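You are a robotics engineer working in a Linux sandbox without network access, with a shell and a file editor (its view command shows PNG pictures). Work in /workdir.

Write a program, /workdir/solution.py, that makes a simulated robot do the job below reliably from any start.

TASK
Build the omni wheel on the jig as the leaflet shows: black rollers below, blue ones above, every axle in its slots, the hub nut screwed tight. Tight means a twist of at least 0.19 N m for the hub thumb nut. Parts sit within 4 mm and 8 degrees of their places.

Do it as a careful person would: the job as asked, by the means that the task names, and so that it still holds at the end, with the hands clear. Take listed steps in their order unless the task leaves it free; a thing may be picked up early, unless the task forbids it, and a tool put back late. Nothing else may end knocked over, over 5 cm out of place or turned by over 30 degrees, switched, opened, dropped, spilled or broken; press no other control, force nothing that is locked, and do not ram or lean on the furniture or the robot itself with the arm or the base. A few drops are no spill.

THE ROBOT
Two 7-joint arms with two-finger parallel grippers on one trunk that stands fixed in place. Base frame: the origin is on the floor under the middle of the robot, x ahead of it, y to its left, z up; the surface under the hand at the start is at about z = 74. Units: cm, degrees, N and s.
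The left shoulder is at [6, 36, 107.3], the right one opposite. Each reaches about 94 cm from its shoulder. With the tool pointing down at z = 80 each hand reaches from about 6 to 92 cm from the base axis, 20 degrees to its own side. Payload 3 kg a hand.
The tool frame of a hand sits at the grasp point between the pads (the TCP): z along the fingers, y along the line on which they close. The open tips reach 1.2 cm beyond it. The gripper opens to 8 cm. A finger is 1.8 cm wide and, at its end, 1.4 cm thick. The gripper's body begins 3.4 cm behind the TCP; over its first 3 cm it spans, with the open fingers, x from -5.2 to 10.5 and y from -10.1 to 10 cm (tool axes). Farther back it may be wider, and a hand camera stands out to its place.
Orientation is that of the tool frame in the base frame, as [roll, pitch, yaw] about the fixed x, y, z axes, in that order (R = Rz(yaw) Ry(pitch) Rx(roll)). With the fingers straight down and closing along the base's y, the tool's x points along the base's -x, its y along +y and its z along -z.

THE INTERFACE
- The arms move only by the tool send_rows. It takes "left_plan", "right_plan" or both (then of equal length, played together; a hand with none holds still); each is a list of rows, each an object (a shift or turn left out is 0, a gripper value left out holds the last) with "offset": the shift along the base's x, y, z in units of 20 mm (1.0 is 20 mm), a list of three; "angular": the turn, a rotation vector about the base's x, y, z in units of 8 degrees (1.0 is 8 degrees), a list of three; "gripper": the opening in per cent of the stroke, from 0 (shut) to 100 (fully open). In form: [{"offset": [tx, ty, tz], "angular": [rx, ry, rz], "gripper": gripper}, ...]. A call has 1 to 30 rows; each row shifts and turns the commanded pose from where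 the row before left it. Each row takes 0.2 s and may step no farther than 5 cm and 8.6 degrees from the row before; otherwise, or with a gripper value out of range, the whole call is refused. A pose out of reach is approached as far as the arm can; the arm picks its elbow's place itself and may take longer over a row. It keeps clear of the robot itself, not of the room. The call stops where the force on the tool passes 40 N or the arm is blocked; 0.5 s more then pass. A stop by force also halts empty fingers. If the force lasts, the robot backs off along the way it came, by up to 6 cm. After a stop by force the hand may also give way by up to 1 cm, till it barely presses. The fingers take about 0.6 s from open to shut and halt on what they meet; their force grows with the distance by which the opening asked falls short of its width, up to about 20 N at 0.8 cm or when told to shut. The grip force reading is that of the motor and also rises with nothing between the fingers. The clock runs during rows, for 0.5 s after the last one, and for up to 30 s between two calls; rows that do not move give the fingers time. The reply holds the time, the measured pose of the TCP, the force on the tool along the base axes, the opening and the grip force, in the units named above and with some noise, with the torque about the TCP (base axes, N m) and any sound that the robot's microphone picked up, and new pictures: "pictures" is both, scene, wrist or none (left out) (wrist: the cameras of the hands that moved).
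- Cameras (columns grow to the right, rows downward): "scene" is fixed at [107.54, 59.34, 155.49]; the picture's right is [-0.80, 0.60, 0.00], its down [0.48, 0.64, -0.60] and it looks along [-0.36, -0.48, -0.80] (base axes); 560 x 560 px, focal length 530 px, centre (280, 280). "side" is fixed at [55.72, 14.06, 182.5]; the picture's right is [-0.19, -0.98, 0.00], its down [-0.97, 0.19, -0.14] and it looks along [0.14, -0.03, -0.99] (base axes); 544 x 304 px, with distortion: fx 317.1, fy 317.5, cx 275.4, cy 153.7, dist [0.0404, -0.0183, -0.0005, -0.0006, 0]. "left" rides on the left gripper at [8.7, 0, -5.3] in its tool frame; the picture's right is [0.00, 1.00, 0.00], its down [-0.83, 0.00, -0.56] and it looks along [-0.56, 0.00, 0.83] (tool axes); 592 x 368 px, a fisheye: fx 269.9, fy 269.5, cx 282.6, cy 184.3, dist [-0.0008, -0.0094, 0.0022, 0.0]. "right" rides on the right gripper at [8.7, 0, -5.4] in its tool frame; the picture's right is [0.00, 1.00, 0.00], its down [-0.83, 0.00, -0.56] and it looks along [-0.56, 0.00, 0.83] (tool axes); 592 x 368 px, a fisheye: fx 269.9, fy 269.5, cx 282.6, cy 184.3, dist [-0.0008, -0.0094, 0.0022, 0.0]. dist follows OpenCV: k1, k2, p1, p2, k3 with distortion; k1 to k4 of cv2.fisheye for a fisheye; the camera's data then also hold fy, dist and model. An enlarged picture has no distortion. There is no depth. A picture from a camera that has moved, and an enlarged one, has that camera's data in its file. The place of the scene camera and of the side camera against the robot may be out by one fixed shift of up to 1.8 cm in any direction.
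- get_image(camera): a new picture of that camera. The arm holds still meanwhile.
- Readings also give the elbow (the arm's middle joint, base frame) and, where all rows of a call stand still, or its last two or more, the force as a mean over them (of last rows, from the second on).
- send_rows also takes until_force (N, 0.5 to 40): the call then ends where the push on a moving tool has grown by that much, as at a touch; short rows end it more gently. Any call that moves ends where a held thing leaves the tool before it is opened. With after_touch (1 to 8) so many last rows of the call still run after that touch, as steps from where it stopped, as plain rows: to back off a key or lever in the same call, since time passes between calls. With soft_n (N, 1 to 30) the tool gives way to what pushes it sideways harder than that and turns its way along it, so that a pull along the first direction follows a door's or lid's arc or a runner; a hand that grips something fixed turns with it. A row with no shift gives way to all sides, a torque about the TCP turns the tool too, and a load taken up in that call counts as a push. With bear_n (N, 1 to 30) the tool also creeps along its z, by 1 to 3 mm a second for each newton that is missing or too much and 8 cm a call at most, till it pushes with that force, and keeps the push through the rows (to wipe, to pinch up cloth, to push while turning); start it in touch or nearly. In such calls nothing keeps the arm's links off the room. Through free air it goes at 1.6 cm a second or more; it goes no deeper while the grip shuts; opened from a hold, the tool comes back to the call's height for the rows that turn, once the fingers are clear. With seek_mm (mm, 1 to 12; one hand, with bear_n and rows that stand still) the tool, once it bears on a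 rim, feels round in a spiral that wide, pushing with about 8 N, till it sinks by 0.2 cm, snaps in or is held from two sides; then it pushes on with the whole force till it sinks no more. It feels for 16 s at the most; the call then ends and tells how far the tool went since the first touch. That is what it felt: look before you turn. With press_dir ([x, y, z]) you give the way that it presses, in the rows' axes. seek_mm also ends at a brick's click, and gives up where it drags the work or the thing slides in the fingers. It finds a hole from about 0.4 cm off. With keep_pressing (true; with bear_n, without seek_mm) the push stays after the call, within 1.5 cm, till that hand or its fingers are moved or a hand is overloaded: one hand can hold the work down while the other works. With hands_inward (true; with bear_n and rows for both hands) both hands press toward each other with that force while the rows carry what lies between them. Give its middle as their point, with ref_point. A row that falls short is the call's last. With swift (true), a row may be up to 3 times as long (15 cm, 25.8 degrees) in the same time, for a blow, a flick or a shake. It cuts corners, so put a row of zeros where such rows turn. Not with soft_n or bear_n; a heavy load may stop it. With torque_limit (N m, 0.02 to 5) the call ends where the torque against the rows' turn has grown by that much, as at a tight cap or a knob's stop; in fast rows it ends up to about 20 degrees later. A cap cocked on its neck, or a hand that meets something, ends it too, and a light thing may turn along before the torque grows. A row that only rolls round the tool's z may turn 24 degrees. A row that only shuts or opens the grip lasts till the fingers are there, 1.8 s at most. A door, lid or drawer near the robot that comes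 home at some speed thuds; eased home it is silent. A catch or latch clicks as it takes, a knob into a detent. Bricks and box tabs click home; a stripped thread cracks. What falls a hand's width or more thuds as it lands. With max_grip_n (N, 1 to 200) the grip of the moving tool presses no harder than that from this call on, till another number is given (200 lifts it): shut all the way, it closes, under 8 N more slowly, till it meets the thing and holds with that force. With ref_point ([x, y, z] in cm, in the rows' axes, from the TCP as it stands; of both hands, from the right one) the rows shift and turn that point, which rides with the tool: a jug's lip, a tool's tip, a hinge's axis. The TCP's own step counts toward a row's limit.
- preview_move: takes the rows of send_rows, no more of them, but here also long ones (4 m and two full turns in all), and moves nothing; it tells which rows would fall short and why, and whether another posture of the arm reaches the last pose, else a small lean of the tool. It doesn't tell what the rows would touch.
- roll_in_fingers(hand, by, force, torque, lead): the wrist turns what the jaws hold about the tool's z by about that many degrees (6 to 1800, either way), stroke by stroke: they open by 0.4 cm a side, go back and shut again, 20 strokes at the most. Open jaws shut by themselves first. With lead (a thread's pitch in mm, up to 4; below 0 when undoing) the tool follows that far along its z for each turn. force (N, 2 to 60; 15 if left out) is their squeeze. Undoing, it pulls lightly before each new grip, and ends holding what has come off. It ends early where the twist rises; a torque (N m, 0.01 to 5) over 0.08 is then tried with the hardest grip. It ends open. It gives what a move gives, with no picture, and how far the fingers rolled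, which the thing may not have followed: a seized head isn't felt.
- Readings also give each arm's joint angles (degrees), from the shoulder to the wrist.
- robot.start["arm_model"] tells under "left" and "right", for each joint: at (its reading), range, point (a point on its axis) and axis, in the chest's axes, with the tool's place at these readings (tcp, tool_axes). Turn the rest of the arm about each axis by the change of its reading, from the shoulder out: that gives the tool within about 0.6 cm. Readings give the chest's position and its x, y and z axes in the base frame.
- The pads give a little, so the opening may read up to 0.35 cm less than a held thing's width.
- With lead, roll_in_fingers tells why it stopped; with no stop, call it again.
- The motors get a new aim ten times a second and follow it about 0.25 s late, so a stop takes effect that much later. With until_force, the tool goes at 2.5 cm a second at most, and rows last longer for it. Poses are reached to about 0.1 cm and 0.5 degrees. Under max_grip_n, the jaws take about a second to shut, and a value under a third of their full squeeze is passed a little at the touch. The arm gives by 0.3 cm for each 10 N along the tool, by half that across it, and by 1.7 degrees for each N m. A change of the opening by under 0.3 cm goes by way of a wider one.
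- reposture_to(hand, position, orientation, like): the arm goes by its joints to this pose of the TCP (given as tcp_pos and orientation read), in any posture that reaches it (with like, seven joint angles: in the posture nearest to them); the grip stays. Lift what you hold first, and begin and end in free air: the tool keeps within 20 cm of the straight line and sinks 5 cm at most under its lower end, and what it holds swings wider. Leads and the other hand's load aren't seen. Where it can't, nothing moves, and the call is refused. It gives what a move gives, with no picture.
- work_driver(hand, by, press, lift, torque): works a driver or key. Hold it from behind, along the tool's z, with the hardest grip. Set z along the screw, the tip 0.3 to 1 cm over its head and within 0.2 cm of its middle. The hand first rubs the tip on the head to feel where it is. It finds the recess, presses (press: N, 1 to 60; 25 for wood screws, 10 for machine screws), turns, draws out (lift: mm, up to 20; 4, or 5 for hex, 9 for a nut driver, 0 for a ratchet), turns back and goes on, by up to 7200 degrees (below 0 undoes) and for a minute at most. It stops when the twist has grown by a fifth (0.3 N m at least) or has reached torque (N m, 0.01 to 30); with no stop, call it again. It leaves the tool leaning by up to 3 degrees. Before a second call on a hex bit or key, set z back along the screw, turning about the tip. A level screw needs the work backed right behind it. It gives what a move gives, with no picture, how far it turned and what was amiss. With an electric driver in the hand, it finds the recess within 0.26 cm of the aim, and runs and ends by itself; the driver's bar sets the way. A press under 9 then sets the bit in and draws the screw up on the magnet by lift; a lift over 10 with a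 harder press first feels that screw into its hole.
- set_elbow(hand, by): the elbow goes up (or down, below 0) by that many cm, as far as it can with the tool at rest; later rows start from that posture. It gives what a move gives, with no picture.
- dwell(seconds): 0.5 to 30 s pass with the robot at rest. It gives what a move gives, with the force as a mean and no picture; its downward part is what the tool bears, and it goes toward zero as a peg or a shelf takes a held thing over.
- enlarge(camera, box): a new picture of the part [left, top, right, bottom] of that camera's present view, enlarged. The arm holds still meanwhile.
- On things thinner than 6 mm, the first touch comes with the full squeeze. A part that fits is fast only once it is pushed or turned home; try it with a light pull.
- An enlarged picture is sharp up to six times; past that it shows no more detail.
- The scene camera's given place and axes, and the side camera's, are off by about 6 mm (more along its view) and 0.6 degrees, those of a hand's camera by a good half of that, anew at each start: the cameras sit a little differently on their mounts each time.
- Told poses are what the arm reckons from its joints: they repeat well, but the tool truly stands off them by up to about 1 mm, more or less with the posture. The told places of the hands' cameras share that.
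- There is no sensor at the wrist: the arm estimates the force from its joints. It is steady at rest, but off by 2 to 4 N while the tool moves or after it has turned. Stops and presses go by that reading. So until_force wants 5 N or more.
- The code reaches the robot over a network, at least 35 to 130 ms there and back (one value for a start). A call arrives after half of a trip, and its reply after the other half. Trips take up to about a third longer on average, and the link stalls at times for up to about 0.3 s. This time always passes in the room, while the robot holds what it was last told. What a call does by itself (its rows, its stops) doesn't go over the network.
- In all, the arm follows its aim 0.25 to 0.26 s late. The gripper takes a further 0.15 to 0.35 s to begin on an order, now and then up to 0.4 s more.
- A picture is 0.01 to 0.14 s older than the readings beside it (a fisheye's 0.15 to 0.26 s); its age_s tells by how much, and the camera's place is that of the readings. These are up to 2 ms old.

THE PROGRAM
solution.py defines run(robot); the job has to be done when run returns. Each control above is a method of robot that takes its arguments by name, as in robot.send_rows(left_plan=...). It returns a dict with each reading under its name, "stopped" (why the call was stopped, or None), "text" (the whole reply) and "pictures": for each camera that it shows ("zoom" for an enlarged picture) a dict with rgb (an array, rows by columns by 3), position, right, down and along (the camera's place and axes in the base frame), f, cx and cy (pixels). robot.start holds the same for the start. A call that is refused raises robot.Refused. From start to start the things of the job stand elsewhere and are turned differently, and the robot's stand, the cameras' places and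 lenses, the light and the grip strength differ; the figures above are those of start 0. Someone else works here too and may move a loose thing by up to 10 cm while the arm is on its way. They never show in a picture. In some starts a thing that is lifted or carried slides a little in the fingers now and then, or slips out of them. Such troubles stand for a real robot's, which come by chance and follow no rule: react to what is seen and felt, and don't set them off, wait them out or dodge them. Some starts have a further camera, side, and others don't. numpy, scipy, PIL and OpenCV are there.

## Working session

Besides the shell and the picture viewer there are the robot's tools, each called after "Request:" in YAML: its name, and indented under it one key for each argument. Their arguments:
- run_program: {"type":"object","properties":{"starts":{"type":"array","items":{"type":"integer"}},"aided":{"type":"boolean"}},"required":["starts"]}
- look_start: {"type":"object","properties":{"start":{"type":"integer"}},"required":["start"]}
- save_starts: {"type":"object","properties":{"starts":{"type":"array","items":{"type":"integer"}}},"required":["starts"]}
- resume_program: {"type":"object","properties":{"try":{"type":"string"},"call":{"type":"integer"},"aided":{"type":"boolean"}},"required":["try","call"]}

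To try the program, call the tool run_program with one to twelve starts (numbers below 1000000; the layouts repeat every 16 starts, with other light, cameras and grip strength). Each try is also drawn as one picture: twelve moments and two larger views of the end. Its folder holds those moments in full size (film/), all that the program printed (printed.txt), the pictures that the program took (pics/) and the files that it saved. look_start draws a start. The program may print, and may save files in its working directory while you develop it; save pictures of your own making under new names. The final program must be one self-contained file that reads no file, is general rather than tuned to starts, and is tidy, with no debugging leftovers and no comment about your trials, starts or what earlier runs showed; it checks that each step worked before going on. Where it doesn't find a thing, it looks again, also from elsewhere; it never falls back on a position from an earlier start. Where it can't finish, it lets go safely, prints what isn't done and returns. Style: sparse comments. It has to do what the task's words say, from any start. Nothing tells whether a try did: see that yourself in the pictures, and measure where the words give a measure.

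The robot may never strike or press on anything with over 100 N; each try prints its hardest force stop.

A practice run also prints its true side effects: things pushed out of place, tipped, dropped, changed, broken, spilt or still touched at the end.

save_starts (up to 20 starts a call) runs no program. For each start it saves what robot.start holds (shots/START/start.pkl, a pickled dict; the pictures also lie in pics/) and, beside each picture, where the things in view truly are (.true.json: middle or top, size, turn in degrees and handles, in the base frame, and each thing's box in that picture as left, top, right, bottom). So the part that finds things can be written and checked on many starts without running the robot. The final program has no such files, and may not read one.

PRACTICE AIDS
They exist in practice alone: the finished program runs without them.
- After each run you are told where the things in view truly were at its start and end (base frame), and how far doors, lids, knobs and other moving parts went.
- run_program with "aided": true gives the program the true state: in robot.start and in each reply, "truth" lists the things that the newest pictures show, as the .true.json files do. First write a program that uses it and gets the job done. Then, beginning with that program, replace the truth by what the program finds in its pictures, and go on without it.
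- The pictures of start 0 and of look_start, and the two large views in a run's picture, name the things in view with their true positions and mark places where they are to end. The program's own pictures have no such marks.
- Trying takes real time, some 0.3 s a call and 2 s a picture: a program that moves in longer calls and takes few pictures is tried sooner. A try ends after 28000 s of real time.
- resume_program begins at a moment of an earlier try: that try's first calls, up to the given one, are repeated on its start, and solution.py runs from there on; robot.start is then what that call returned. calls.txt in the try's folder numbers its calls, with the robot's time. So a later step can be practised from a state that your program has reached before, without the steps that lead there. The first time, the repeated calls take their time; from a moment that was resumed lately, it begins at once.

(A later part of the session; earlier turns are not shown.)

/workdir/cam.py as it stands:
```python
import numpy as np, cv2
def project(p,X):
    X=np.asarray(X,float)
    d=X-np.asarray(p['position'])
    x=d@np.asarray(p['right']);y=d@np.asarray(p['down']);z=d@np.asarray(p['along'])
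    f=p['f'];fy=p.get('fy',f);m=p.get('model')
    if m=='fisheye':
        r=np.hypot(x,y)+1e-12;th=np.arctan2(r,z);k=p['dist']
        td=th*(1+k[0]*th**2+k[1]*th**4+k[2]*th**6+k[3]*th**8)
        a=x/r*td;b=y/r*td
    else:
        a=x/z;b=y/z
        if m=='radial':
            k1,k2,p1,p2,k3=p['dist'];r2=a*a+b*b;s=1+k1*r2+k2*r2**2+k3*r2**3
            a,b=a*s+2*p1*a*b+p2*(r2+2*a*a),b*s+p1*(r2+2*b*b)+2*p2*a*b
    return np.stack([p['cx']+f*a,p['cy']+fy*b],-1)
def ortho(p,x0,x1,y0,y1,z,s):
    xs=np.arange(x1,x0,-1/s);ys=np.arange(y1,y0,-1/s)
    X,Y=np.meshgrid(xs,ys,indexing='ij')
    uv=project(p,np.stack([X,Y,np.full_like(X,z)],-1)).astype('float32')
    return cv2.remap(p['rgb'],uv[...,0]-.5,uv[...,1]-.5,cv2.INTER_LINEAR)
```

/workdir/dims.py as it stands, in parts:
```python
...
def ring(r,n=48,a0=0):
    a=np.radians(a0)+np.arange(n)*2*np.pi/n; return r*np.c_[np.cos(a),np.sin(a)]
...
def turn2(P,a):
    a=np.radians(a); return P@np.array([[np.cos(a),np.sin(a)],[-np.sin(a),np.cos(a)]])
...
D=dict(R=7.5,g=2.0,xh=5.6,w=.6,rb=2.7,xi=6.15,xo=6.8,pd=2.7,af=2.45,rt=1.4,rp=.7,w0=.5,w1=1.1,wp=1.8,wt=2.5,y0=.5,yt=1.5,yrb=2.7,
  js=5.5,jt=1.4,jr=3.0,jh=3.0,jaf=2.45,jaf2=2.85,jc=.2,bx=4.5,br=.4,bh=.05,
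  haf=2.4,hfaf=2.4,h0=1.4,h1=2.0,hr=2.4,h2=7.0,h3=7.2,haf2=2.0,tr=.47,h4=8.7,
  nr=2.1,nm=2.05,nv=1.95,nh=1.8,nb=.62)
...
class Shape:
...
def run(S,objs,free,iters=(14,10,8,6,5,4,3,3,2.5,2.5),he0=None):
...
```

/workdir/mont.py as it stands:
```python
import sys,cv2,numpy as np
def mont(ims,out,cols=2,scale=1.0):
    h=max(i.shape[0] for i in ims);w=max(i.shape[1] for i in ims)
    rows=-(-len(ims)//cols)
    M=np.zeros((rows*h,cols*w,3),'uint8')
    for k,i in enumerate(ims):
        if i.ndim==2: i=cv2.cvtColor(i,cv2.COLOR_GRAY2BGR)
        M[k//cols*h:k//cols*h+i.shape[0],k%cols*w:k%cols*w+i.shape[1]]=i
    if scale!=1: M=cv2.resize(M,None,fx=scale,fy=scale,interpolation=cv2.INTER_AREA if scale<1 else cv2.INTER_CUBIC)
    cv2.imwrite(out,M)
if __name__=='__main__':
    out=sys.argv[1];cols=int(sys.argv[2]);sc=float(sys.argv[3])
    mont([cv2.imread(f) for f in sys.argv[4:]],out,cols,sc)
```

```bash
cd /workdir; cat > d4.py <<'E'
from dims import *
import dims
S=pickle.load(open('runs/005_start5/shots.pkl','rb'))
def lobed(d):
    P=[]
    for k in range(8):
        for a,r in ((-22.5,d['nv']),(-14,d['nm']),(-5.6,d['nr']),(5.6,d['nr']),(14,d['nm'])): P.append(turn2(np.array([r,0]),45*k+a))
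    return np.array(P)
old=dims.layers
def rail(d,pk):
    L,a,b=d['rl'],d['ra'],d['rb2']
    P=[[b,-L],[b,L],[a,L]]
    if pk:
        for y in 4.6*(2.5-np.arange(6)): P+=[[a,y+d['rw']],[d['rd'],y+d['rw']],[d['rd'],y-d['rw']],[a,y-d['rw']]]
    P=np.array(P+[[a,-L]]); return [P,-P]
def layers(name,d):
    if name=='nut': return [(0,d['nh'],[lobed(d),ring(d['nb'],16)])]
    if name in('rack','bluerack'): return [(0,d['rf'],[np.array([[1,1],[-1,1],[-1,-1],[1,-1]])*[d['rb2'],d['rl']]]),(d['rf'],d['rz'],rail(d,0)),(d['rz'],d['rh'],rail(d,1))]
    return old(name,d)
dims.layers=layers; Shape.res=.033
D.update(nr=2.1,nm=2.0,nv=1.96,nh=1.8,nb=.65,xi=6.125,xo=6.675,rl=13.3,ra=2.05,rb2=3.03,rw=.34,rd=2.7,rf=.3,rz=1.35,rh=2.05)
heR=np.array([-0.159,-0.059,-0.476,0.374,-0.098,0.184,-0.03])
x,ims=run(S,{'white':[75.58,-11.4,74,0,0,10.8],'nut':[79.8,-33.4,74,0,0,0],'bluerack':[62,-12.05,74,0,0,0]},'nr nm nv nh nb rl ra rb2 rw rd rf rz rh'.split(),he0=heR)
mont([ims[i] for i in (5,8,10,11,13,14)],'v/b.png',3,.75)
E
python3 d4.py | grep -v '^[0-9]'
```

```text
res [0.196 0.224 0.224 0.182 0.24  0.23  0.204 0.175 0.162 0.12  0.573 0.181 0.142 0.119 0.24 ]
he [-0.161 -0.061 -0.449  0.396 -0.07   0.131 -0.037] [0.026 0.027 0.045 0.024 0.057 0.081 0.095]
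white [ 75.585 -11.4    73.962   0.026   0.036  10.808] 
nut [ 79.782 -33.375  74.016   0.006   0.007   3.051] 
bluerack [ 61.945 -12.063  74.014   0.015  -0.019   0.006] 
nr=2.101(0.005), nm=2.001(0.005), nv=1.959(0.005), nh=1.775(0.009), nb=0.652(0.004), rl=13.277(0.020), ra=2.072(0.002), rb2=3.049(0.003), rw=0.339(0.004), rd=2.715(0.004), rf=0.319(0.027), rz=1.337(0.033), rh=1.986(0.017)
```

View /workdir/v/b.png

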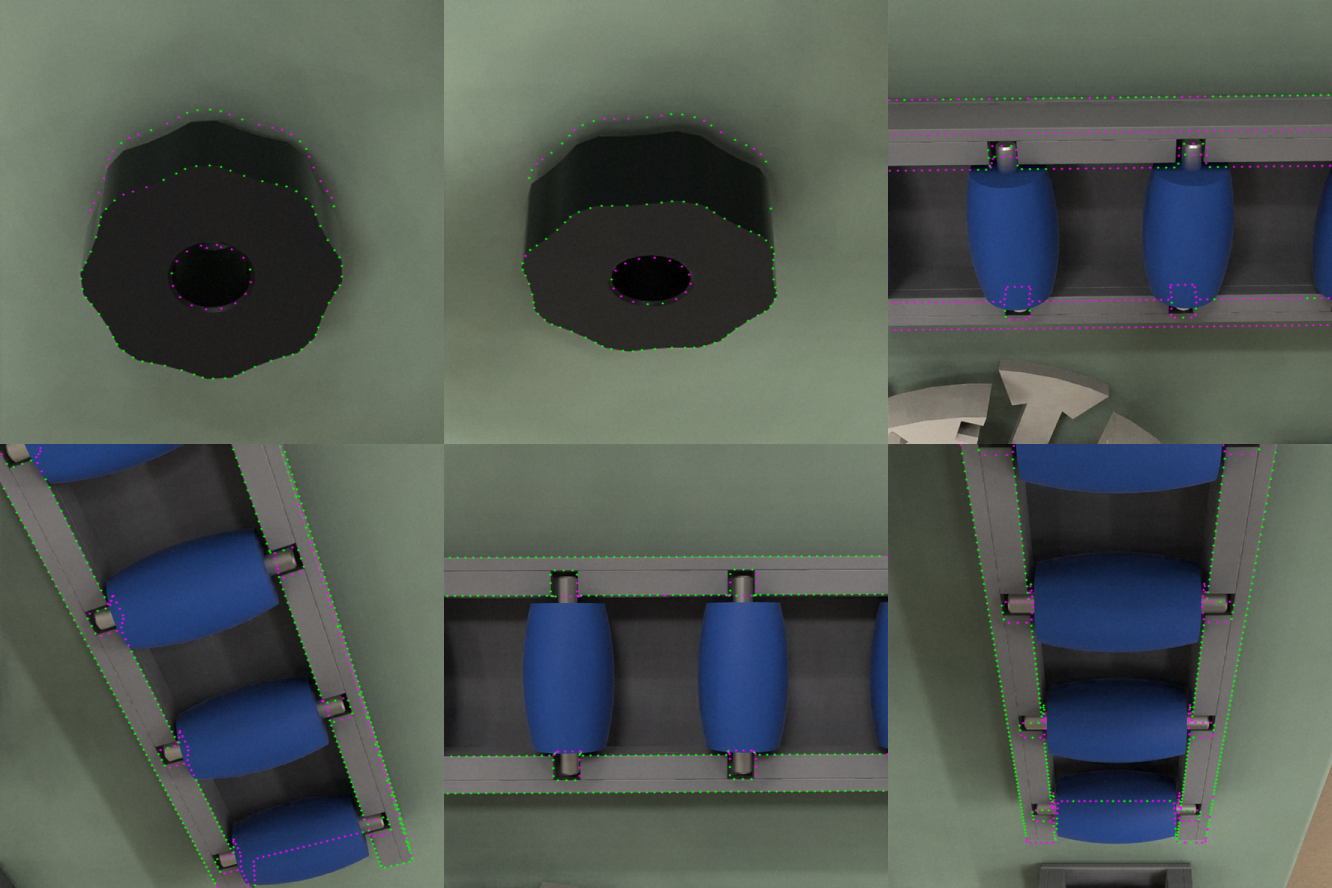

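```bash
cd /workdir; ls; ls runs; cat cam.py; cat base.py; cat mont.py
```

```text
base.py
cam.py
d2.py
d3.py
d4.py
dims.py
ex1.py
mont.py
o1.py
pics
runs
shots
solution.py
start0
v
002_start2
003_start11
004_start7
005_start5
006_start5
007_start0
007_start1
007_start2
007_start3
007_start4
007_start5
import numpy as np, cv2
def project(p,X):
    X=np.asarray(X,float)
    d=X-np.asarray(p['position'])
    x=d@np.asarray(p['right']);y=d@np.asarray(p['down']);z=d@np.asarray(p['along'])
    f=p['f'];fy=p.get('fy',f);m=p.get('model')
    if m=='fisheye':
        r=np.hypot(x,y)+1e-12;th=np.arctan2(r,z);k=p['dist']
        td=th*(1+k[0]*th**2+k[1]*th**4+k[2]*th**6+k[3]*th**8)
        a=x/r*td;b=y/r*td
    else:
        a=x/z;b=y/z
        if m=='radial':
            k1,k2,p1,p2,k3=p['dist'];r2=a*a+b*b;s=1+k1*r2+k2*r2**2+k3*r2**3
            a,b=a*s+2*p1*a*b+p2*(r2+2*a*a),b*s+p1*(r2+2*b*b)+2*p2*a*b
    return np.stack([p['cx']+f*a,p['cy']+fy*b],-1)
def ortho(p,x0,x1,y0,y1,z,s):
    xs=np.arange(x1,x0,-1/s);ys=np.arange(y1,y0,-1/s)
    X,Y=np.meshgrid(xs,ys,indexing='ij')
    uv=project(p,np.stack([X,Y,np.full_like(X,z)],-1)).astype('float32')
    return cv2.remap(p['rgb'],uv[...,0]-.5,uv[...,1]-.5,cv2.INTER_LINEAR)
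import numpy as np, cv2, pickle
from scipy.spatial.transform import Rotation as Rot
def unit(v):
    v=np.asarray(v,float); return v/np.linalg.norm(v)
def rz(a): return Rot.from_euler('z',a,degrees=True).as_matrix()
def rot(axis,a): return Rot.from_rotvec(unit(axis)*np.radians(a)).as_matrix()
DOWN=np.diag([-1.,1.,-1.])
class Bot:
    def __init__(s,robot):
        s.r=robot; s.last=robot.start; s.shots=[]
    def pose(s,h):
        return np.array(s.last[h+'_tcp_pos'],float),Rot.from_euler('xyz',s.last[h+'_orientation'],degrees=True).as_matrix()
    def call(s,name,**k):
        r=getattr(s.r,name)(**k)
        if 'left_tcp_pos' in r or 'right_tcp_pos' in r: s.last={**s.last,**r}
        return r
    def move(s,h,p=None,R=None,grip=None,step=4.0,astep=8.0,**k):
        p0,R0=s.pose(h)
        p=p0 if p is None else np.asarray(p,float); R=R0 if R is None else R
        d=p-p0; w=np.degrees(Rot.from_matrix(R@R0.T).as_rotvec())
        n=max(1,int(np.ceil(max(np.linalg.norm(d)/step,np.linalg.norm(w)/astep))))
        row={'offset':list(d/n/2),'angular':list(w/n/8)}
        if grip is not None: row['gripper']=float(grip/8*100)
        while n>0:
            r=s.call('send_rows',**{h+'_plan':[row]*min(n,30)},**k); n-=30
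            if r['stopped']: print('STOPPED',r['stopped']); break
        return r
    def zoom(s,h,X,half,tag):
        from cam import project
        p,R=s.pose(h)
        c=dict(s.r.start['pictures'][h]); p0=np.array(s.r.start[h+'_tcp_pos']); R0=Rot.from_euler('xyz',s.r.start[h+'_orientation'],degrees=True).as_matrix()
        Q=R@R0.T
        c['position']=p+Q@(c['position']-p0)
        for k in ('right','down','along'): c[k]=Q@c[k]
        u,v=project(c,X)
        hw=half*592/368
        r=s.r.enlarge(camera=h,box=[int(round(x)) for x in (max(0,u-hw),max(0,v-half),min(592,u+hw),min(368,v+half))])
        z=r['pictures']['zoom']; z['tool']=(p,R); z['tag']=tag; z['hand']=h
        s.shots.append(z); return z
    def save(s): pickle.dump(s.shots,open('shots.pkl','wb'))
import sys,cv2,numpy as np
def mont(ims,out,cols=2,scale=1.0):
    h=max(i.shape[0] for i in ims);w=max(i.shape[1] for i in ims)
    rows=-(-len(ims)//cols)
    M=np.zeros((rows*h,cols*w,3),'uint8')
    for k,i in enumerate(ims):
        if i.ndim==2: i=cv2.cvtColor(i,cv2.COLOR_GRAY2BGR)
        M[k//cols*h:k//cols*h+i.shape[0],k%cols*w:k%cols*w+i.shape[1]]=i
    if scale!=1: M=cv2.resize(M,None,fx=scale,fy=scale,interpolation=cv2.INTER_AREA if scale<1 else cv2.INTER_CUBIC)
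    cv2.imwrite(out,M)
if __name__=='__main__':
    out=sys.argv[1];cols=int(sys.argv[2]);sc=float(sys.argv[3])
    mont([cv2.imread(f) for f in sys.argv[4:]],out,cols,sc)
```

```bash
cd /workdir; cat dims.py; cat shots/0/pics/*right*.true.json | head -c 5000
```

```text
"""development: fit the parts' dimensions and the camera mount to many views"""
import pickle,numpy as np,cv2,sys
from scipy.spatial.transform import Rotation as Rot
from cam import project
from mont import mont
np.set_printoptions(precision=3,suppress=True,linewidth=170)
def ring(r,n=48,a0=0):
    a=np.radians(a0)+np.arange(n)*2*np.pi/n; return r*np.c_[np.cos(a),np.sin(a)]
def hexa(af,a0=30): return ring(af/np.sqrt(3),6,a0)
def turn2(P,a):
    a=np.radians(a); return P@np.array([[np.cos(a),np.sin(a)],[-np.sin(a),np.cos(a)]])
def spokes(d,pocket,a0=0):
    R,g,xh,w,rb=d['R'],d['g'],d['xh'],d['w'],d['rb']
    h=[[rb*np.cos(a),rb*np.sin(a)] for a in np.array([1/3,1])*(np.pi/6-np.arcsin(w/rb))]
    h+=[[xh,xh*np.tan(np.pi/6)-w/np.cos(np.pi/6)],[xh,g]]
    if pocket: h+=[[d['xi'],g],[d['xi'],d['pd']],[d['xo'],d['pd']],[d['xo'],g]]
    a1=np.arcsin(g/R)
    h+=[[R*np.cos(a),R*np.sin(a)] for a in a1+(np.pi/6-a1)*np.array([0,.4,.8])]
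    h=np.array(h); s=np.vstack([h[::-1]*[1,-1],h])
    return np.vstack([turn2(s,a0+60*k) for k in range(6)])
def lobed(d):
    P=[]
    for k in range(8):
        for a,r in ((-22.5,d['nv']),(-11.25,d['nm']),(0,d['nr']),(11.25,d['nm'])): P.append(turn2(np.array([r,0]),45*k+a))
    return np.array(P)
D=dict(R=7.5,g=2.0,xh=5.6,w=.6,rb=2.7,xi=6.15,xo=6.8,pd=2.7,af=2.45,rt=1.4,rp=.7,w0=.5,w1=1.1,wp=1.8,wt=2.5,y0=.5,yt=1.5,yrb=2.7,
  js=5.5,jt=1.4,jr=3.0,jh=3.0,jaf=2.45,jaf2=2.85,jc=.2,bx=4.5,br=.4,bh=.05,
  haf=2.4,hfaf=2.4,h0=1.4,h1=2.0,hr=2.4,h2=7.0,h3=7.2,haf2=2.0,tr=.47,h4=8.7,
  nr=2.1,nm=2.05,nv=1.95,nh=1.8,nb=.62)
def layers(name,d):
    H=hexa(d['af'])
    if name=='red': return [(0,d['rp'],[spokes(d,0),H]),(d['rp'],d['rt'],[spokes(d,1),H])]
    if name=='white': return [(0,d['w0'],[spokes(d,0),H]),(d['w0'],d['w1'],[ring(d['rb']),H]),(d['w1'],d['wp'],[spokes(d,0,30),H]),(d['wp'],d['wt'],[spokes(d,1,30),H])]
    if name=='yel': return [(0,d['y0'],[spokes(d,0,30),H]),(d['y0'],d['yt'],[ring(d['yrb']),H])]
    if name=='jig': return [(0,d['jt'],[ring(d['js']*2**.5,4,45)]),(d['jt'],d['jh']-d['jc'],[ring(d['jr']),hexa(d['jaf'],0)]),(d['jh']-d['jc'],d['jh'],[ring(d['jr']),hexa(d['jaf2'],0)]),(d['jt'],d['jt']+d['bh'],[ring(d['br'],12)+c for c in ring(d['bx']*2**.5,4,45)])]
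    if name=='hub': return [(0,d['h0'],[hexa(d['hfaf'])]),(d['h0'],d['h1'],[ring(d['hr'])]),(d['h1'],d['h2'],[hexa(d['haf'])]),(d['h2'],d['h3'],[hexa(d['haf2'])]),(d['h3'],d['h4'],[ring(d['tr'],16)])]
    if name=='nut': return [(0,d['nh'],[lobed(d),ring(d['nb'],16)])]
class Shape:
    res=.02
    def __init__(s,L,step=.2):
        s.L=L; s.ras=[]
        for z0,z1,polys in L:
            m=np.zeros((900,900),'uint8'); cv2.fillPoly(m,[np.round((p/s.res+450)*16).astype('int32') for p in polys],1,shift=4); s.ras.append(m>0)
        idx=[]
        for li,(z0,z1,polys) in enumerate(L):
            for pi,p in enumerate(polys):
                for i in range(len(p)):
                    l=np.linalg.norm(p[(i+1)%len(p)]-p[i]); n=max(1,int(round(l/step)))
                    for t in (np.arange(n)+.5)/n:
                        idx+=[(li,pi,i,t,0,0),(li,pi,i,t,1,0)]
                    a=p[i]-p[i-1];b=p[(i+1)%len(p)]-p[i]
                    if a@b<.8*np.linalg.norm(a)*np.linalg.norm(b):
                        n=int((z1-z0)/step)
                        for t in (np.arange(n)+.5)/max(n,1): idx.append((li,pi,i,0,t,1))
        s.idx=np.array(idx); P,T=s.points(L)
        U=np.where(s.idx[:,5:]>0,[1,0,0],[0,0,1.]); V=np.cross(T,U)
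        a=np.arange(12)*np.pi/6+.26
        dirs=U[:,None]*np.cos(a)[:,None]+V[:,None]*np.sin(a)[:,None]
        occ=s.inside(P[:,None]+.07*dirs); c=occ.sum(1)
        keep=(c>=1)&(c<=4+s.idx[:,5])
        out=-(dirs*occ[...,None]).sum(1); s.out=(out/(np.linalg.norm(out,axis=1)[:,None]+1e-9))[keep]
        s.idx=s.idx[keep]; s.P,s.T=P[keep],T[keep]
    def points(s,L):
        I=s.idx; P=np.zeros((len(I),3));T=P.copy()
        for li,(z0,z1,polys) in enumerate(L):
            for pi,p in enumerate(polys):
                m=(I[:,0]==li)&(I[:,1]==pi); i=I[m,2].astype(int); e=p[(i+1)%len(p)]-p[i]
                P[m,:2]=p[i]+e*I[m,3:4]; P[m,2]=z0+(z1-z0)*I[m,4]; T[m,:2]=e/np.linalg.norm(e,axis=1)[:,None]
        T[I[:,5]>0]=[0,0,1]
        return P,T
    def inside(s,X):
        i=np.clip(np.round(X[...,:2]/s.res+450).astype(int),0,899); o=np.zeros(X.shape[:-1],bool)
        for (z0,z1,_),m in zip(s.L,s.ras): o|=(X[...,2]>=z0)&(X[...,2]<z1)&m[i[...,1],i[...,0]]
        return o
    def visible(s,c):
        P=s.P+.03*s.out; d=c-P; d/=np.linalg.norm(d,axis=1)[:,None]
        t=np.r_[.05,.1,.17,np.arange(.3,10,.15)]
        return ~s.inside(P[:,None]+d[:,None]*t[:,None]).any(1)
def measure(img,uv,n,L):
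    k=np.arange(-L-2,L+2.01,.5); tg=np.c_[-n[:,1],n[:,0]]
    prof=0
    for o in (-1.5,0,1.5):
        q=(uv[:,None]+n[:,None]*k[:,None]+tg[:,None]*o-.5).astype('float32')
        prof=prof+cv2.remap(img,q[...,0],q[...,1],cv2.INTER_LINEAR,borderMode=cv2.BORDER_REPLICATE)/3
    g=np.linalg.norm(prof[:,4:]-prof[:,:-4],axis=2); k=k[2:-2]
    pk=(g[:,1:-1]>=g[:,:-2])&(g[:,1:-1]>g[:,2:])
    sc=np.where(pk,np.minimum(g[:,1:-1],40)**.7*np.exp(-.5*(k[1:-1]/(.7*L))**2),0)
    j=sc.argmax(1)+1; r=np.arange(len(j)); a,b,c=g[r,j-1],g[r,j],g[r,j+1]
    off=k[j]+.25*(a-c)/np.minimum(a-2*b+c,-1e-6)
    return off,np.where(sc.max(1)>0,b,0)
def cam_of(z,he,ve):
    R=np.c_[z['right'],z['down'],z['along']]; U,_,Vt=np.linalg.svd(R); R=U@Vt
    R2=Rot.from_rotvec(np.radians(ve[3:])).as_matrix()@R@Rot.from_rotvec(np.radians(he[3:6])).as_matrix()
    return dict(position=z['position']+R@he[:3]+ve[:3],right=R2[:,0],down=R2[:,1],along=R2[:,2],f=z['f']*(1+he[6]/100),cx=z['cx'],cy=z['cy'])
def place(o,P): return P@Rot.from_euler('xyz',o[3:],degrees=True).as_matrix().T+o[:3]
def run(S,objs,free,iters=(14,10,8,6,5,4,3,3,2.5,2.5),he0=None):
    V=[z for z in S if z['tag'] in objs]
    for z in V: z['img']=cv2.GaussianBlur(z['rgb'].astype('float32'),(0,0),.7)
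    x={'he':np.zeros(7) if he0 is None else he0.copy()}; sig={'he':np.array([.4,.4,.4,.5,.5,.5,.3])}
    for n,o in objs.items(): x[n]=np.array(o,float); sig[n]=np.array([1,1,.1,.03,.03,5])
    for i in range(len(V)): x[i]=np.zeros(6); sig[i]=np.array([.04]*3+[.04]*3)
    x['d']=np.array([D[k] for k in free]); sig['d']=np.full(len(free),.2)
    x0={k:v.copy() for k,v in x.items()}; x0['he']=np.zeros(7); off={};n=0
    for k in x: off[k]=n; n+=len(x[k])
    for it,L in enumerate(iters):
        d={**D,**dict(zip(free,x['d']))}
        H=np.diag(np.concatenate([1/sig[k]**2 for k in x])); b=H@np.concatenate([x0[k]-x[k] for k in x])
        if it<3: 
            for j in range(len(free)): H[off['d']+j,off['d']+j]+=1e6
        ims=[];rs=[]
        for name in objs:
            sh=Shape(layers(name,d)); dP={}
            for j,k in enumerate(free):
                q=(sh.points(layers(name,{**d,k:d[k]+1e-3}))[0]-sh.P)
                if np.abs(q).max()>0: dP[j]=q
            for i,z in enumerate(V):
                if z['tag']!=name: continue
                o=x[name]; c=cam_of(z,x['he'],x[i]); Ro=Rot.from_euler('xyz',o[3:],degrees=True).as_matrix()
                m=sh.visible(Ro.T@(c['position']-o[:3])); P=sh.P[m]
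                uv=project(c,place(o,P)); t=project(c,place(o,P+.01*sh.T[m]))-uv; t/=np.linalg.norm(t,axis=1)[:,None]; nn=np.c_[-t[:,1],t[:,0]]
                r,g=measure(z['img'],uv,nn,L); ok=(uv.min(1)>3)&(uv.max(1)<589)&(g>4)
                w=ok*np.minimum(g/25,1)/(1+(r/(.22*L))**2)**2/(.3*L)**2
                J=np.zeros((len(P),n)); f=lambda c_,o_,P_:((project(c_,place(o_,P_))-uv)*nn).sum(1)/1e-3
                for j in range(7): e=np.eye(7)[j]*1e-3; J[:,off['he']+j]=f(cam_of(z,x['he']+e,x[i]),o,P)
                for j in range(6):
                    e=np.eye(6)[j]*1e-3; J[:,off[i]+j]=f(cam_of(z,x['he'],x[i]+e),o,P); J[:,off[name]+j]=f(c,o+e,P)
                for j,q in dP.items(): J[:,off['d']+j]=f(c,o,P+q[m])
                H+=J.T@(J*w[:,None]); b+=J.T@(w*r); rs.append(np.median(np.abs(r[ok])))
                if it==len(iters)-1:
                    im=z['rgb'][:,:,::-1].copy()
                    for (u,v),rr,oo in zip(uv,r,ok): cv2.circle(im,(int((u-.5)*16),int((v-.5)*16)),14,(0,255,0) if oo and abs(rr)<1 else (255,0,255),-1,cv2.LINE_AA,4)
                    ims.append(im)
        dx=np.linalg.solve(H,b)
        for k in x: x[k]=x[k]+dx[off[k]:off[k]+len(x[k])]
    print('res',np.array(rs)); sd=np.sqrt(np.diag(np.linalg.inv(H)))
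    for k in x:
        if k!='d': print(k,x[k],sd[off[k]:off[k]+len(x[k])] if k=='he' else '')
    print(', '.join(f'{k}={v:.3f}({s:.3f})' for k,v,s in zip(free,x['d'],sd[off['d']:])))
    return x,ims
if __name__=='__main__':
    S=pickle.load(open('runs/005_start5/shots.pkl','rb'))
    x,ims=run(S,{'red':[74.6,18.1,74,0,0,174],'yel':[78.2,36.6,74,0,0,100],'jig':[77.8,4,74,0,0,0]},'g xh w rb xi xo pd af rt rp y0 yt yrb js jt jr jh jaf jaf2 jc bx br bh'.split())
    mont([ims[i] for i in (0,3,5,8,10,13)],'v/a.png')
    x,ims=run(S,{'white':[75.6,-11.3,74,0,0,11],'hub':[71.9,-28.1,74,0,0,-47]},'g xh w rb xi xo pd af w0 w1 wp wt haf hfaf h0 h1 hr h2 h3 haf2 tr h4'.split())
    mont([ims[i] for i in (0,3,5,8)],'v/b.png')
{"time_s": 0.0, "things": [{"name": "wheel hub", "centre": [77.6, 1.6, 78.3], "size": [4.8, 4.8, 8.7], "yaw": 95.0, "tilt": 0, "foot_top_z": [74.0, 82.7], "box": [343, 227, 376, 279]}, {"name": "red spoke plate", "centre": [85.3, 21.8, 74.7], "size": [14.4, 15.0, 1.4], "yaw": 163.0, "tilt": 0, "foot_top_z": [74.0, 75.4], "box": [409, 226, 477, 284]}, {"name": "white spoke plate", "centre": [85.6, -11.9, 75.2], "size": [15.0, 15.0, 2.5], "yaw": -94.0, "tilt": 0, "foot_top_z": [74.0, 76.5], "box": [231, 236, 320, 297]}, {"name": "yellow cover plate", "centre": [79.0, 40.6, 74.7], "size": [15.0, 14.4, 1.5], "yaw": -91.0, "tilt": 0, "foot_top_z": [74.0, 75.5], "box": [489, 198, 539, 252]}, {"name": "black roller", "centre": [62.0, 36.5, 75.6], "size": [2.3, 5.2, 2.3], "yaw": -90.0, "tilt": 15, "foot_top_z": [74.2, 77.1], "box": [533, 147, 550, 175]}, {"name": "black roller", "centre": [62.0, 31.9, 75.6], "size": [2.3, 5.2, 2.3], "yaw": -90.0, "tilt": 15, "foot_top_z": [74.2, 77.1], "box": [520, 145, 538, 175]}, {"name": "black roller", "centre": [62.0, 27.3, 75.6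], "size": [2.3, 5.2, 2.3], "yaw": -90.0, "tilt": 15, "foot_top_z": [74.2, 77.1], "box": [504, 143, 524, 174]}, {"name": "black roller", "centre": [62.0, 22.7, 75.6], "size": [2.3, 5.2, 2.3], "yaw": -90.0, "tilt": 15, "foot_top_z": [74.2, 77.1], "box": [487, 141, 507, 173]}, {"name": "black roller", "centre": [62.0, 18.1, 75.6], "size": [2.3, 5.2, 2.3], "yaw": -90.0, "tilt": 15, "foot_top_z": [74.2, 77.1], "box": [467, 140, 488, 173]}, {"name": "black roller", "centre": [62.0, 13.5, 75.6], "size": [2.3, 5.2, 2.3], "yaw": -90.0, "tilt": 15, "foot_top_z": [74.2, 77.1], "box": [443, 138, 466, 172]}, {"name": "blue roller", "centre": [62.0, 4.5, 75.6], "size": [2.3, 5.2, 2.3], "yaw": -90.0, "tilt": 15, "foot_top_z": [74.2, 77.1], "box": [388, 134, 411, 171]}, {"name": "blue roller", "centre": [62.0, -0.1, 75.6], "size": [2.3, 5.2, 2.3], "yaw": -90.0, "tilt": 15, "foot_top_z": [74.2, 77.1], "box": [356, 132, 377, 172]}, {"name": "blue roller", "centre": [62.0, -4.7, 75.6], "size": [2.3, 5.2, 2.3], "yaw": -90.0, "tilt": 15, "foot_top_z": [74.2, 77.1], "box": [320, 131, 341, 171]}, {"name": "blue roller", "centre": [62.0, -9.3, 75.6], "size": [2.3, 5.2, 2.3], "yaw": -90.0, "tilt": 15, "foot_top_z": [74.2, 77.1], "box": [283, 131, 304, 171]}, {"name": "blue roller", "centre": [62.0, -13.9, 75.6], "size": [2.3, 5.2, 2.3], "yaw": -90.0, "tilt": 15, "foot_top_z": [74.2, 77.1], "box": [245, 131, 266, 171]}, {"name": "blue roller", "centre": [62.0, -18.5, 75.6], "size": [2.3, 5.2, 2.3], "yaw": -90.0, "tilt": 15, "foot_top_z": [74.2, 77.1], "box": [207, 132, 229, 172]}]}
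```

View /workdir/start0/pics/000_scene.png

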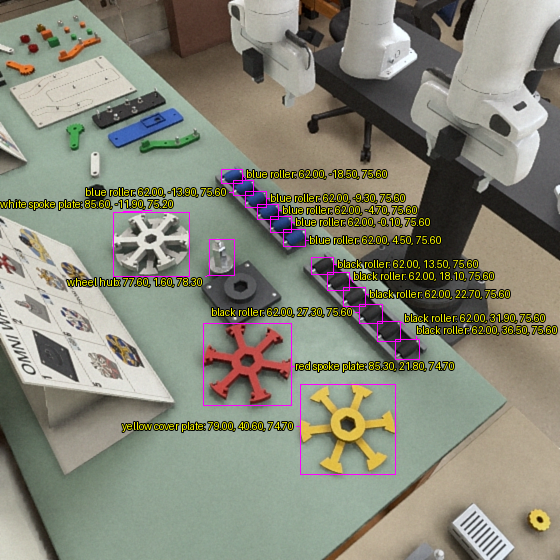

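```bash
cd /workdir; cat > lay.py <<'E'
import json,glob,pickle,numpy as np
def layout(k):
    T={}
    for f in sorted(glob.glob(f'shots/{k}/pics/*.true.json')):
        for t in json.load(open(f))['things']:
            T[(t['name'],tuple(t['centre']))]=t
    return list(T.values())
if __name__=='__main__':
    for k in range(16):
        L=layout(k); s=pickle.load(open(f'shots/{k}/start.pkl','rb'))
        d={t['name'].split()[0]:t for t in L}
        bl=[t['centre'][1] for t in L if t['name']=='black roller']
        print(k,'jig',d['black']['centre'][0]+16,round(np.mean(bl)-16,1),*[f"{n}({d[n]['centre'][0]},{d[n]['centre'][1]},{d[n]['yaw']})" for n in ('wheel','red','white','yellow')],s['left_tcp_pos'],s['right_tcp_pos'],list(s['pictures']))
E
python3 lay.py; ls v; python3 -c "
import pickle
s=pickle.load(open('/workdir/shots/0/start.pkl','rb'))
for k,v in s.items():
    if k!='pictures': print(k,':',v)
for k,v in s['pictures'].items(): print(k,{a:(b if a!='rgb' else b.shape) for a,b in v.items()})
"
```

```text
0 jig 78.0 9.0 wheel(77.6,1.6,95.0) red(85.3,21.8,163.0) white(85.6,-11.9,-94.0) yellow(79.0,40.6,-91.0) [46.29, 25.23, 100.54] [55.72, -10.76, 99.36] ['scene', 'right', 'left', 'side']
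1 jig 78.0 9.1 wheel(83.5,-23.2,8.0) red(77.4,23.1,53.0) white(80.8,-6.5,-122.0) yellow(74.0,42.5,-90.0) [49.61, 24.69, 109.13] [62.44, -17.71, 103.94] ['scene', 'right', 'left', 'side']
2 jig 83.0 9.1 wheel(85.5,-30.7,-113.0) red(82.6,24.3,91.0) white(84.9,-8.4,-8.0) yellow(85.6,43.2,-94.0) [54.6, 32.07, 103.44] [55.99, -24.36, 99.38] ['scene', 'right', 'left', 'side']
3 jig 78.0 -6.0 wheel(94.0,-42.3,25.0) red(78.8,8.1,-34.0) white(80.1,-23.5,54.0) yellow(75.6,27.4,-90.0) [51.45, 17.15, 101.83] [57.25, -37.28, 102.38] ['scene', 'right', 'left', 'side']
4 jig 78.0 4.0 wheel(83.7,-26.5,151.0) red(83.4,19.0,158.0) white(82.3,-9.7,38.0) yellow(79.6,38.9,168.0) [52.67, 28.22, 104.21] [61.73, -24.22, 105.21] ['scene', 'right', 'left', 'side']
5 jig 78.0 4.0 wheel(71.9,-28.1,-47.0) red(74.6,18.1,174.0) white(75.6,-11.3,11.0) yellow(78.2,36.6,100.0) [48.12, 18.96, 105.1] [46.44, -23.83, 101.73] ['scene', 'right', 'left', 'side']
6 jig 78.0 -1.0 wheel(87.5,-39.6,-51.0) red(79.1,14.1,-18.0) white(77.3,-18.1,-35.0) yellow(74.0,32.5,-90.0) [62.59, 19.19, 109.46] [62.67, -25.53, 106.2] ['scene', 'right', 'left', 'side']
7 jig 78.0 14.0 wheel(66.4,-25.9,-10.0) red(78.2,31.5,37.0) white(81.0,-2.3,58.0) yellow(74.4,53.1,-178.0) [44.83, 33.14, 98.92] [56.07, -16.21, 101.3] ['scene', 'right', 'left', 'side']
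8 jig 78.0 -5.9 wheel(95.7,-37.1,-147.0) red(76.4,11.2,-65.0) white(76.6,-26.0,77.0) yellow(73.0,32.7,93.0) [53.6, 21.66, 99.54] [54.07, -30.78, 109.29] ['scene', 'right', 'left', 'side']
9 jig 78.0 4.0 wheel(69.4,-18.0,-3.0) red(77.8,18.4,32.0) white(83.2,-18.2,-164.0) yellow(74.8,38.0,-90.0) [51.63, 23.3, 100.73] [47.98, -22.5, 99.64] ['scene', 'right', 'left', 'side']
10 jig 78.0 4.0 wheel(76.3,-28.5,-102.0) red(75.6,18.9,-88.0) white(82.3,-13.3,73.0) yellow(83.3,38.2,89.0) [54.64, 28.3, 98.97] [53.9, -23.12, 101.59] ['scene', 'right', 'left', 'side']
11 jig 78.0 14.0 wheel(90.7,-21.0,-35.0) red(76.3,30.7,-74.0) white(77.2,-6.0,-79.0) yellow(76.8,50.0,96.0) [55.58, 41.03, 107.96] [56.44, -11.26, 109.27] ['scene', 'right', 'left', 'side']
12 jig 78.0 -5.9 wheel(86.8,-40.0,-58.0) red(80.2,15.4,-176.0) white(80.5,-21.4,-48.0) yellow(68.6,33.1,-94.0) [62.39, 21.63, 100.83] [46.19, -30.57, 107.68] ['scene', 'right', 'left', 'side']
13 jig 78.0 4.0 wheel(77.8,-28.5,116.0) red(83.3,19.4,-177.0) white(87.6,-11.2,126.0) yellow(83.7,37.8,-175.0) [60.52, 30.22, 100.9] [48.31, -17.82, 105.11] ['scene', 'right', 'left', 'side']
14 jig 78.0 4.1 wheel(87.2,-28.5,34.0) red(82.4,21.0,-81.0) white(84.1,-12.8,-126.0) yellow(78.8,40.5,-98.0) [61.13, 24.47, 103.62] [48.98, -17.1, 102.67] ['scene', 'right', 'left', 'side']
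15 jig 78.0 -1.0 wheel(85.7,-37.0,-99.0) red(76.1,22.0,-98.0) white(79.5,-17.1,-149.0) yellow(68.1,39.9,90.0) [51.54, 22.28, 102.84] [61.72, -29.85, 106.99] ['scene', 'right', 'left', 'side']
a.png
b.png
c.png
m0.png
m1.png
m2.png
m3.png
stopped : None
text : time_s: 0.0
left_tcp_pos: [46.29, 25.23, 100.54]
left_orientation: [-180.0, -0.1, 179.9]
left_force: [0.0, 0.0, 0.0]
left_ft_torque: [0.0, 0.0, 0.0]
left_grip_width: 8.0
left_grip_force: 0.1
left_joint angles: [7.9, -17.7, 7.0, 148.0, 2.8, 49.7, 12.7]
left_elbow: [4.12, 35.2, 139.91]
right_tcp_pos: [55.72, -10.76, 99.36]
right_orientation: [-180.0, 0.0, 179.9]
right_force: [0.0, 0.0, 0.0]
right_ft_torque: [0.0, 0.0, 0.0]
right_grip_width: 8.0
right_grip_force: 0.1
right_joint angles: [22.1, 6.8, 4.9, 122.0, -0.7, 51.2, 27.5]
right_elbow: [16.71, -30.91, 137.69]
chest position: [0.01, 0.01, 107.29]
chest axes: [[1.0, -0.0004, 0.0], [0.0004, 1.0, 0.0], [0.0, 0.0, 1.0]]
time_s : 0.0
left_tcp_pos : [46.29, 25.23, 100.54]
left_orientation : [-180.0, -0.1, 179.9]
left_force : [0.0, 0.0, 0.0]
left_ft_torque : [0.0, 0.0, 0.0]
left_grip_width : 8.0
left_grip_force : 0.1
left_joint angles : [7.9, -17.7, 7.0, 148.0, 2.8, 49.7, 12.7]
left_elbow : [4.12, 35.2, 139.91]
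right_tcp_pos : [55.72, -10.76, 99.36]
right_orientation : [-180.0, 0.0, 179.9]
right_force : [0.0, 0.0, 0.0]
right_ft_torque : [0.0, 0.0, 0.0]
right_grip_width : 8.0
right_grip_force : 0.1
right_joint angles : [22.1, 6.8, 4.9, 122.0, -0.7, 51.2, 27.5]
right_elbow : [16.71, -30.91, 137.69]
chest position : [0.01, 0.01, 107.29]
chest axes : [[1.0, -0.0004, 0.0], [0.0004, 1.0, 0.0], [0.0, 0.0, 1.0]]
arm_model : {'left': {'at': [7.9, -17.68, 7.04, 148.03, 2.83, 49.66, 12.67], 'range': [[-164.0, 164.0], [-99.0, 99.0], [-164.0, 164.0], [6.0, 174.0], [-164.0, 164.0], [-33.0, 179.0], [-209.0, 119.0]], 'point': [[6.0, 36.0, 0.0], [6.0, 36.0, 0.0], [-3.51, 37.32, 30.11], [4.08, 35.25, 32.59], [37.7, 27.2, 13.96], [37.7, 27.2, 13.96], [46.27, 25.25, 3.25]], 'axis': [[0.0, 0.0, -1.0], [0.1375, 0.9905, 0.0], [0.3009, -0.0418, -0.9527], [0.2521, 0.967, 0.0372], [-0.7423, 0.1686, 0.6486], [0.2212, 0.9752, -0.0003], [0.0017, 0.0, 1.0]], 'slides': [False, False, False, False, False, False, False], 'tcp': [46.25, 25.25, -6.75], 'tool_axes': [[-1.0, 0.0019, 0.0017], [0.0019, 1.0, 0.0], [-0.0017, 0.0, -1.0]]}, 'right': {'at': [22.08, 6.79, 4.93, 122.05, -0.75, 51.23, 27.49], 'range': [[-164.0, 164.0], [-99.0, 99.0], [-164.0, 164.0], [6.0, 174.0], [-164.0, 164.0], [-33.0, 179.0], [-209.0, 119.0]], 'point': [[6.0, -36.0, 0.0], [6.0, -36.0, 0.0], [9.46, -34.6, 31.38], [16.76, -30.87, 30.41], [47.95, -14.79, 12.77], [47.95, -14.79, 12.77], [55.75, -10.74, 2.06]], 'axis': [[0.0, 0.0, 1.0], [-0.3759, 0.9267, 0.0], [0.1095, 0.0444, 0.993], [-0.4536, 0.8911, 0.0102], [0.6915, 0.3592, -0.6267], [-0.4609, 0.8874, 0.0], [-0.0006, -0.0003, -1.0]], 'slides': [False, False, False, False, False, False, False], 'tcp': [55.75, -10.74, -7.94], 'tool_axes': [[-1.0, 0.0008, 0.0006], [0.0008, 1.0, -0.0003], [-0.0006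, -0.0003, -1.0]]}}
scene {'position': array([107.54,  59.34, 155.49]), 'right': array([-0.8011,  0.5985,  0.    ]), 'down': array([ 0.4774,  0.639 , -0.6032]), 'along': array([-0.361 , -0.4832, -0.7976]), 'f': 529.9, 'cx': 280.0, 'cy': 280.0, 'age_s': 0.089, 'rgb': (560, 560, 3)}
right {'position': array([ 46.98, -10.72, 104.74]), 'right': array([ 6.e-04,  1.e+00, -5.e-04]), 'down': array([ 8.264e-01, -2.000e-04,  5.631e-01]), 'along': array([ 5.631e-01, -7.000e-04, -8.264e-01]), 'f': 269.9, 'cx': 282.6, 'cy': 184.3, 'fy': 269.5, 'dist': array([-0.0008, -0.0094,  0.0022,  0.    ]), 'model': 'fisheye', 'age_s': 0.181, 'rgb': (368, 592, 3)}
left {'position': array([ 37.55,  25.25, 105.98]), 'right': array([ 2.e-03,  1.e+00, -1.e-04]), 'down': array([ 0.827 , -0.0016,  0.5623]), 'along': array([ 0.5623, -0.0011, -0.827 ]), 'f': 269.9, 'cx': 282.6, 'cy': 184.3, 'fy': 269.5, 'dist': array([-0.0008, -0.0094,  0.0022,  0.    ]), 'model': 'fisheye', 'age_s': 0.223, 'rgb': (368, 592, 3)}
side {'position': array([ 55.72,  14.06, 182.5 ]), 'right': array([-0.1939, -0.981 ,  0.    ]), 'down': array([-0.9707,  0.1919, -0.1448]), 'along': array([ 0.142 , -0.0281, -0.9895]), 'f': 317.1, 'cx': 275.4, 'cy': 153.7, 'fy': 317.5, 'dist': array([ 0.0404, -0.0183, -0.0005, -0.0006,  0.    ]), 'model': 'radial', 'age_s': 0.035, 'rgb': (304, 544, 3)}
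```

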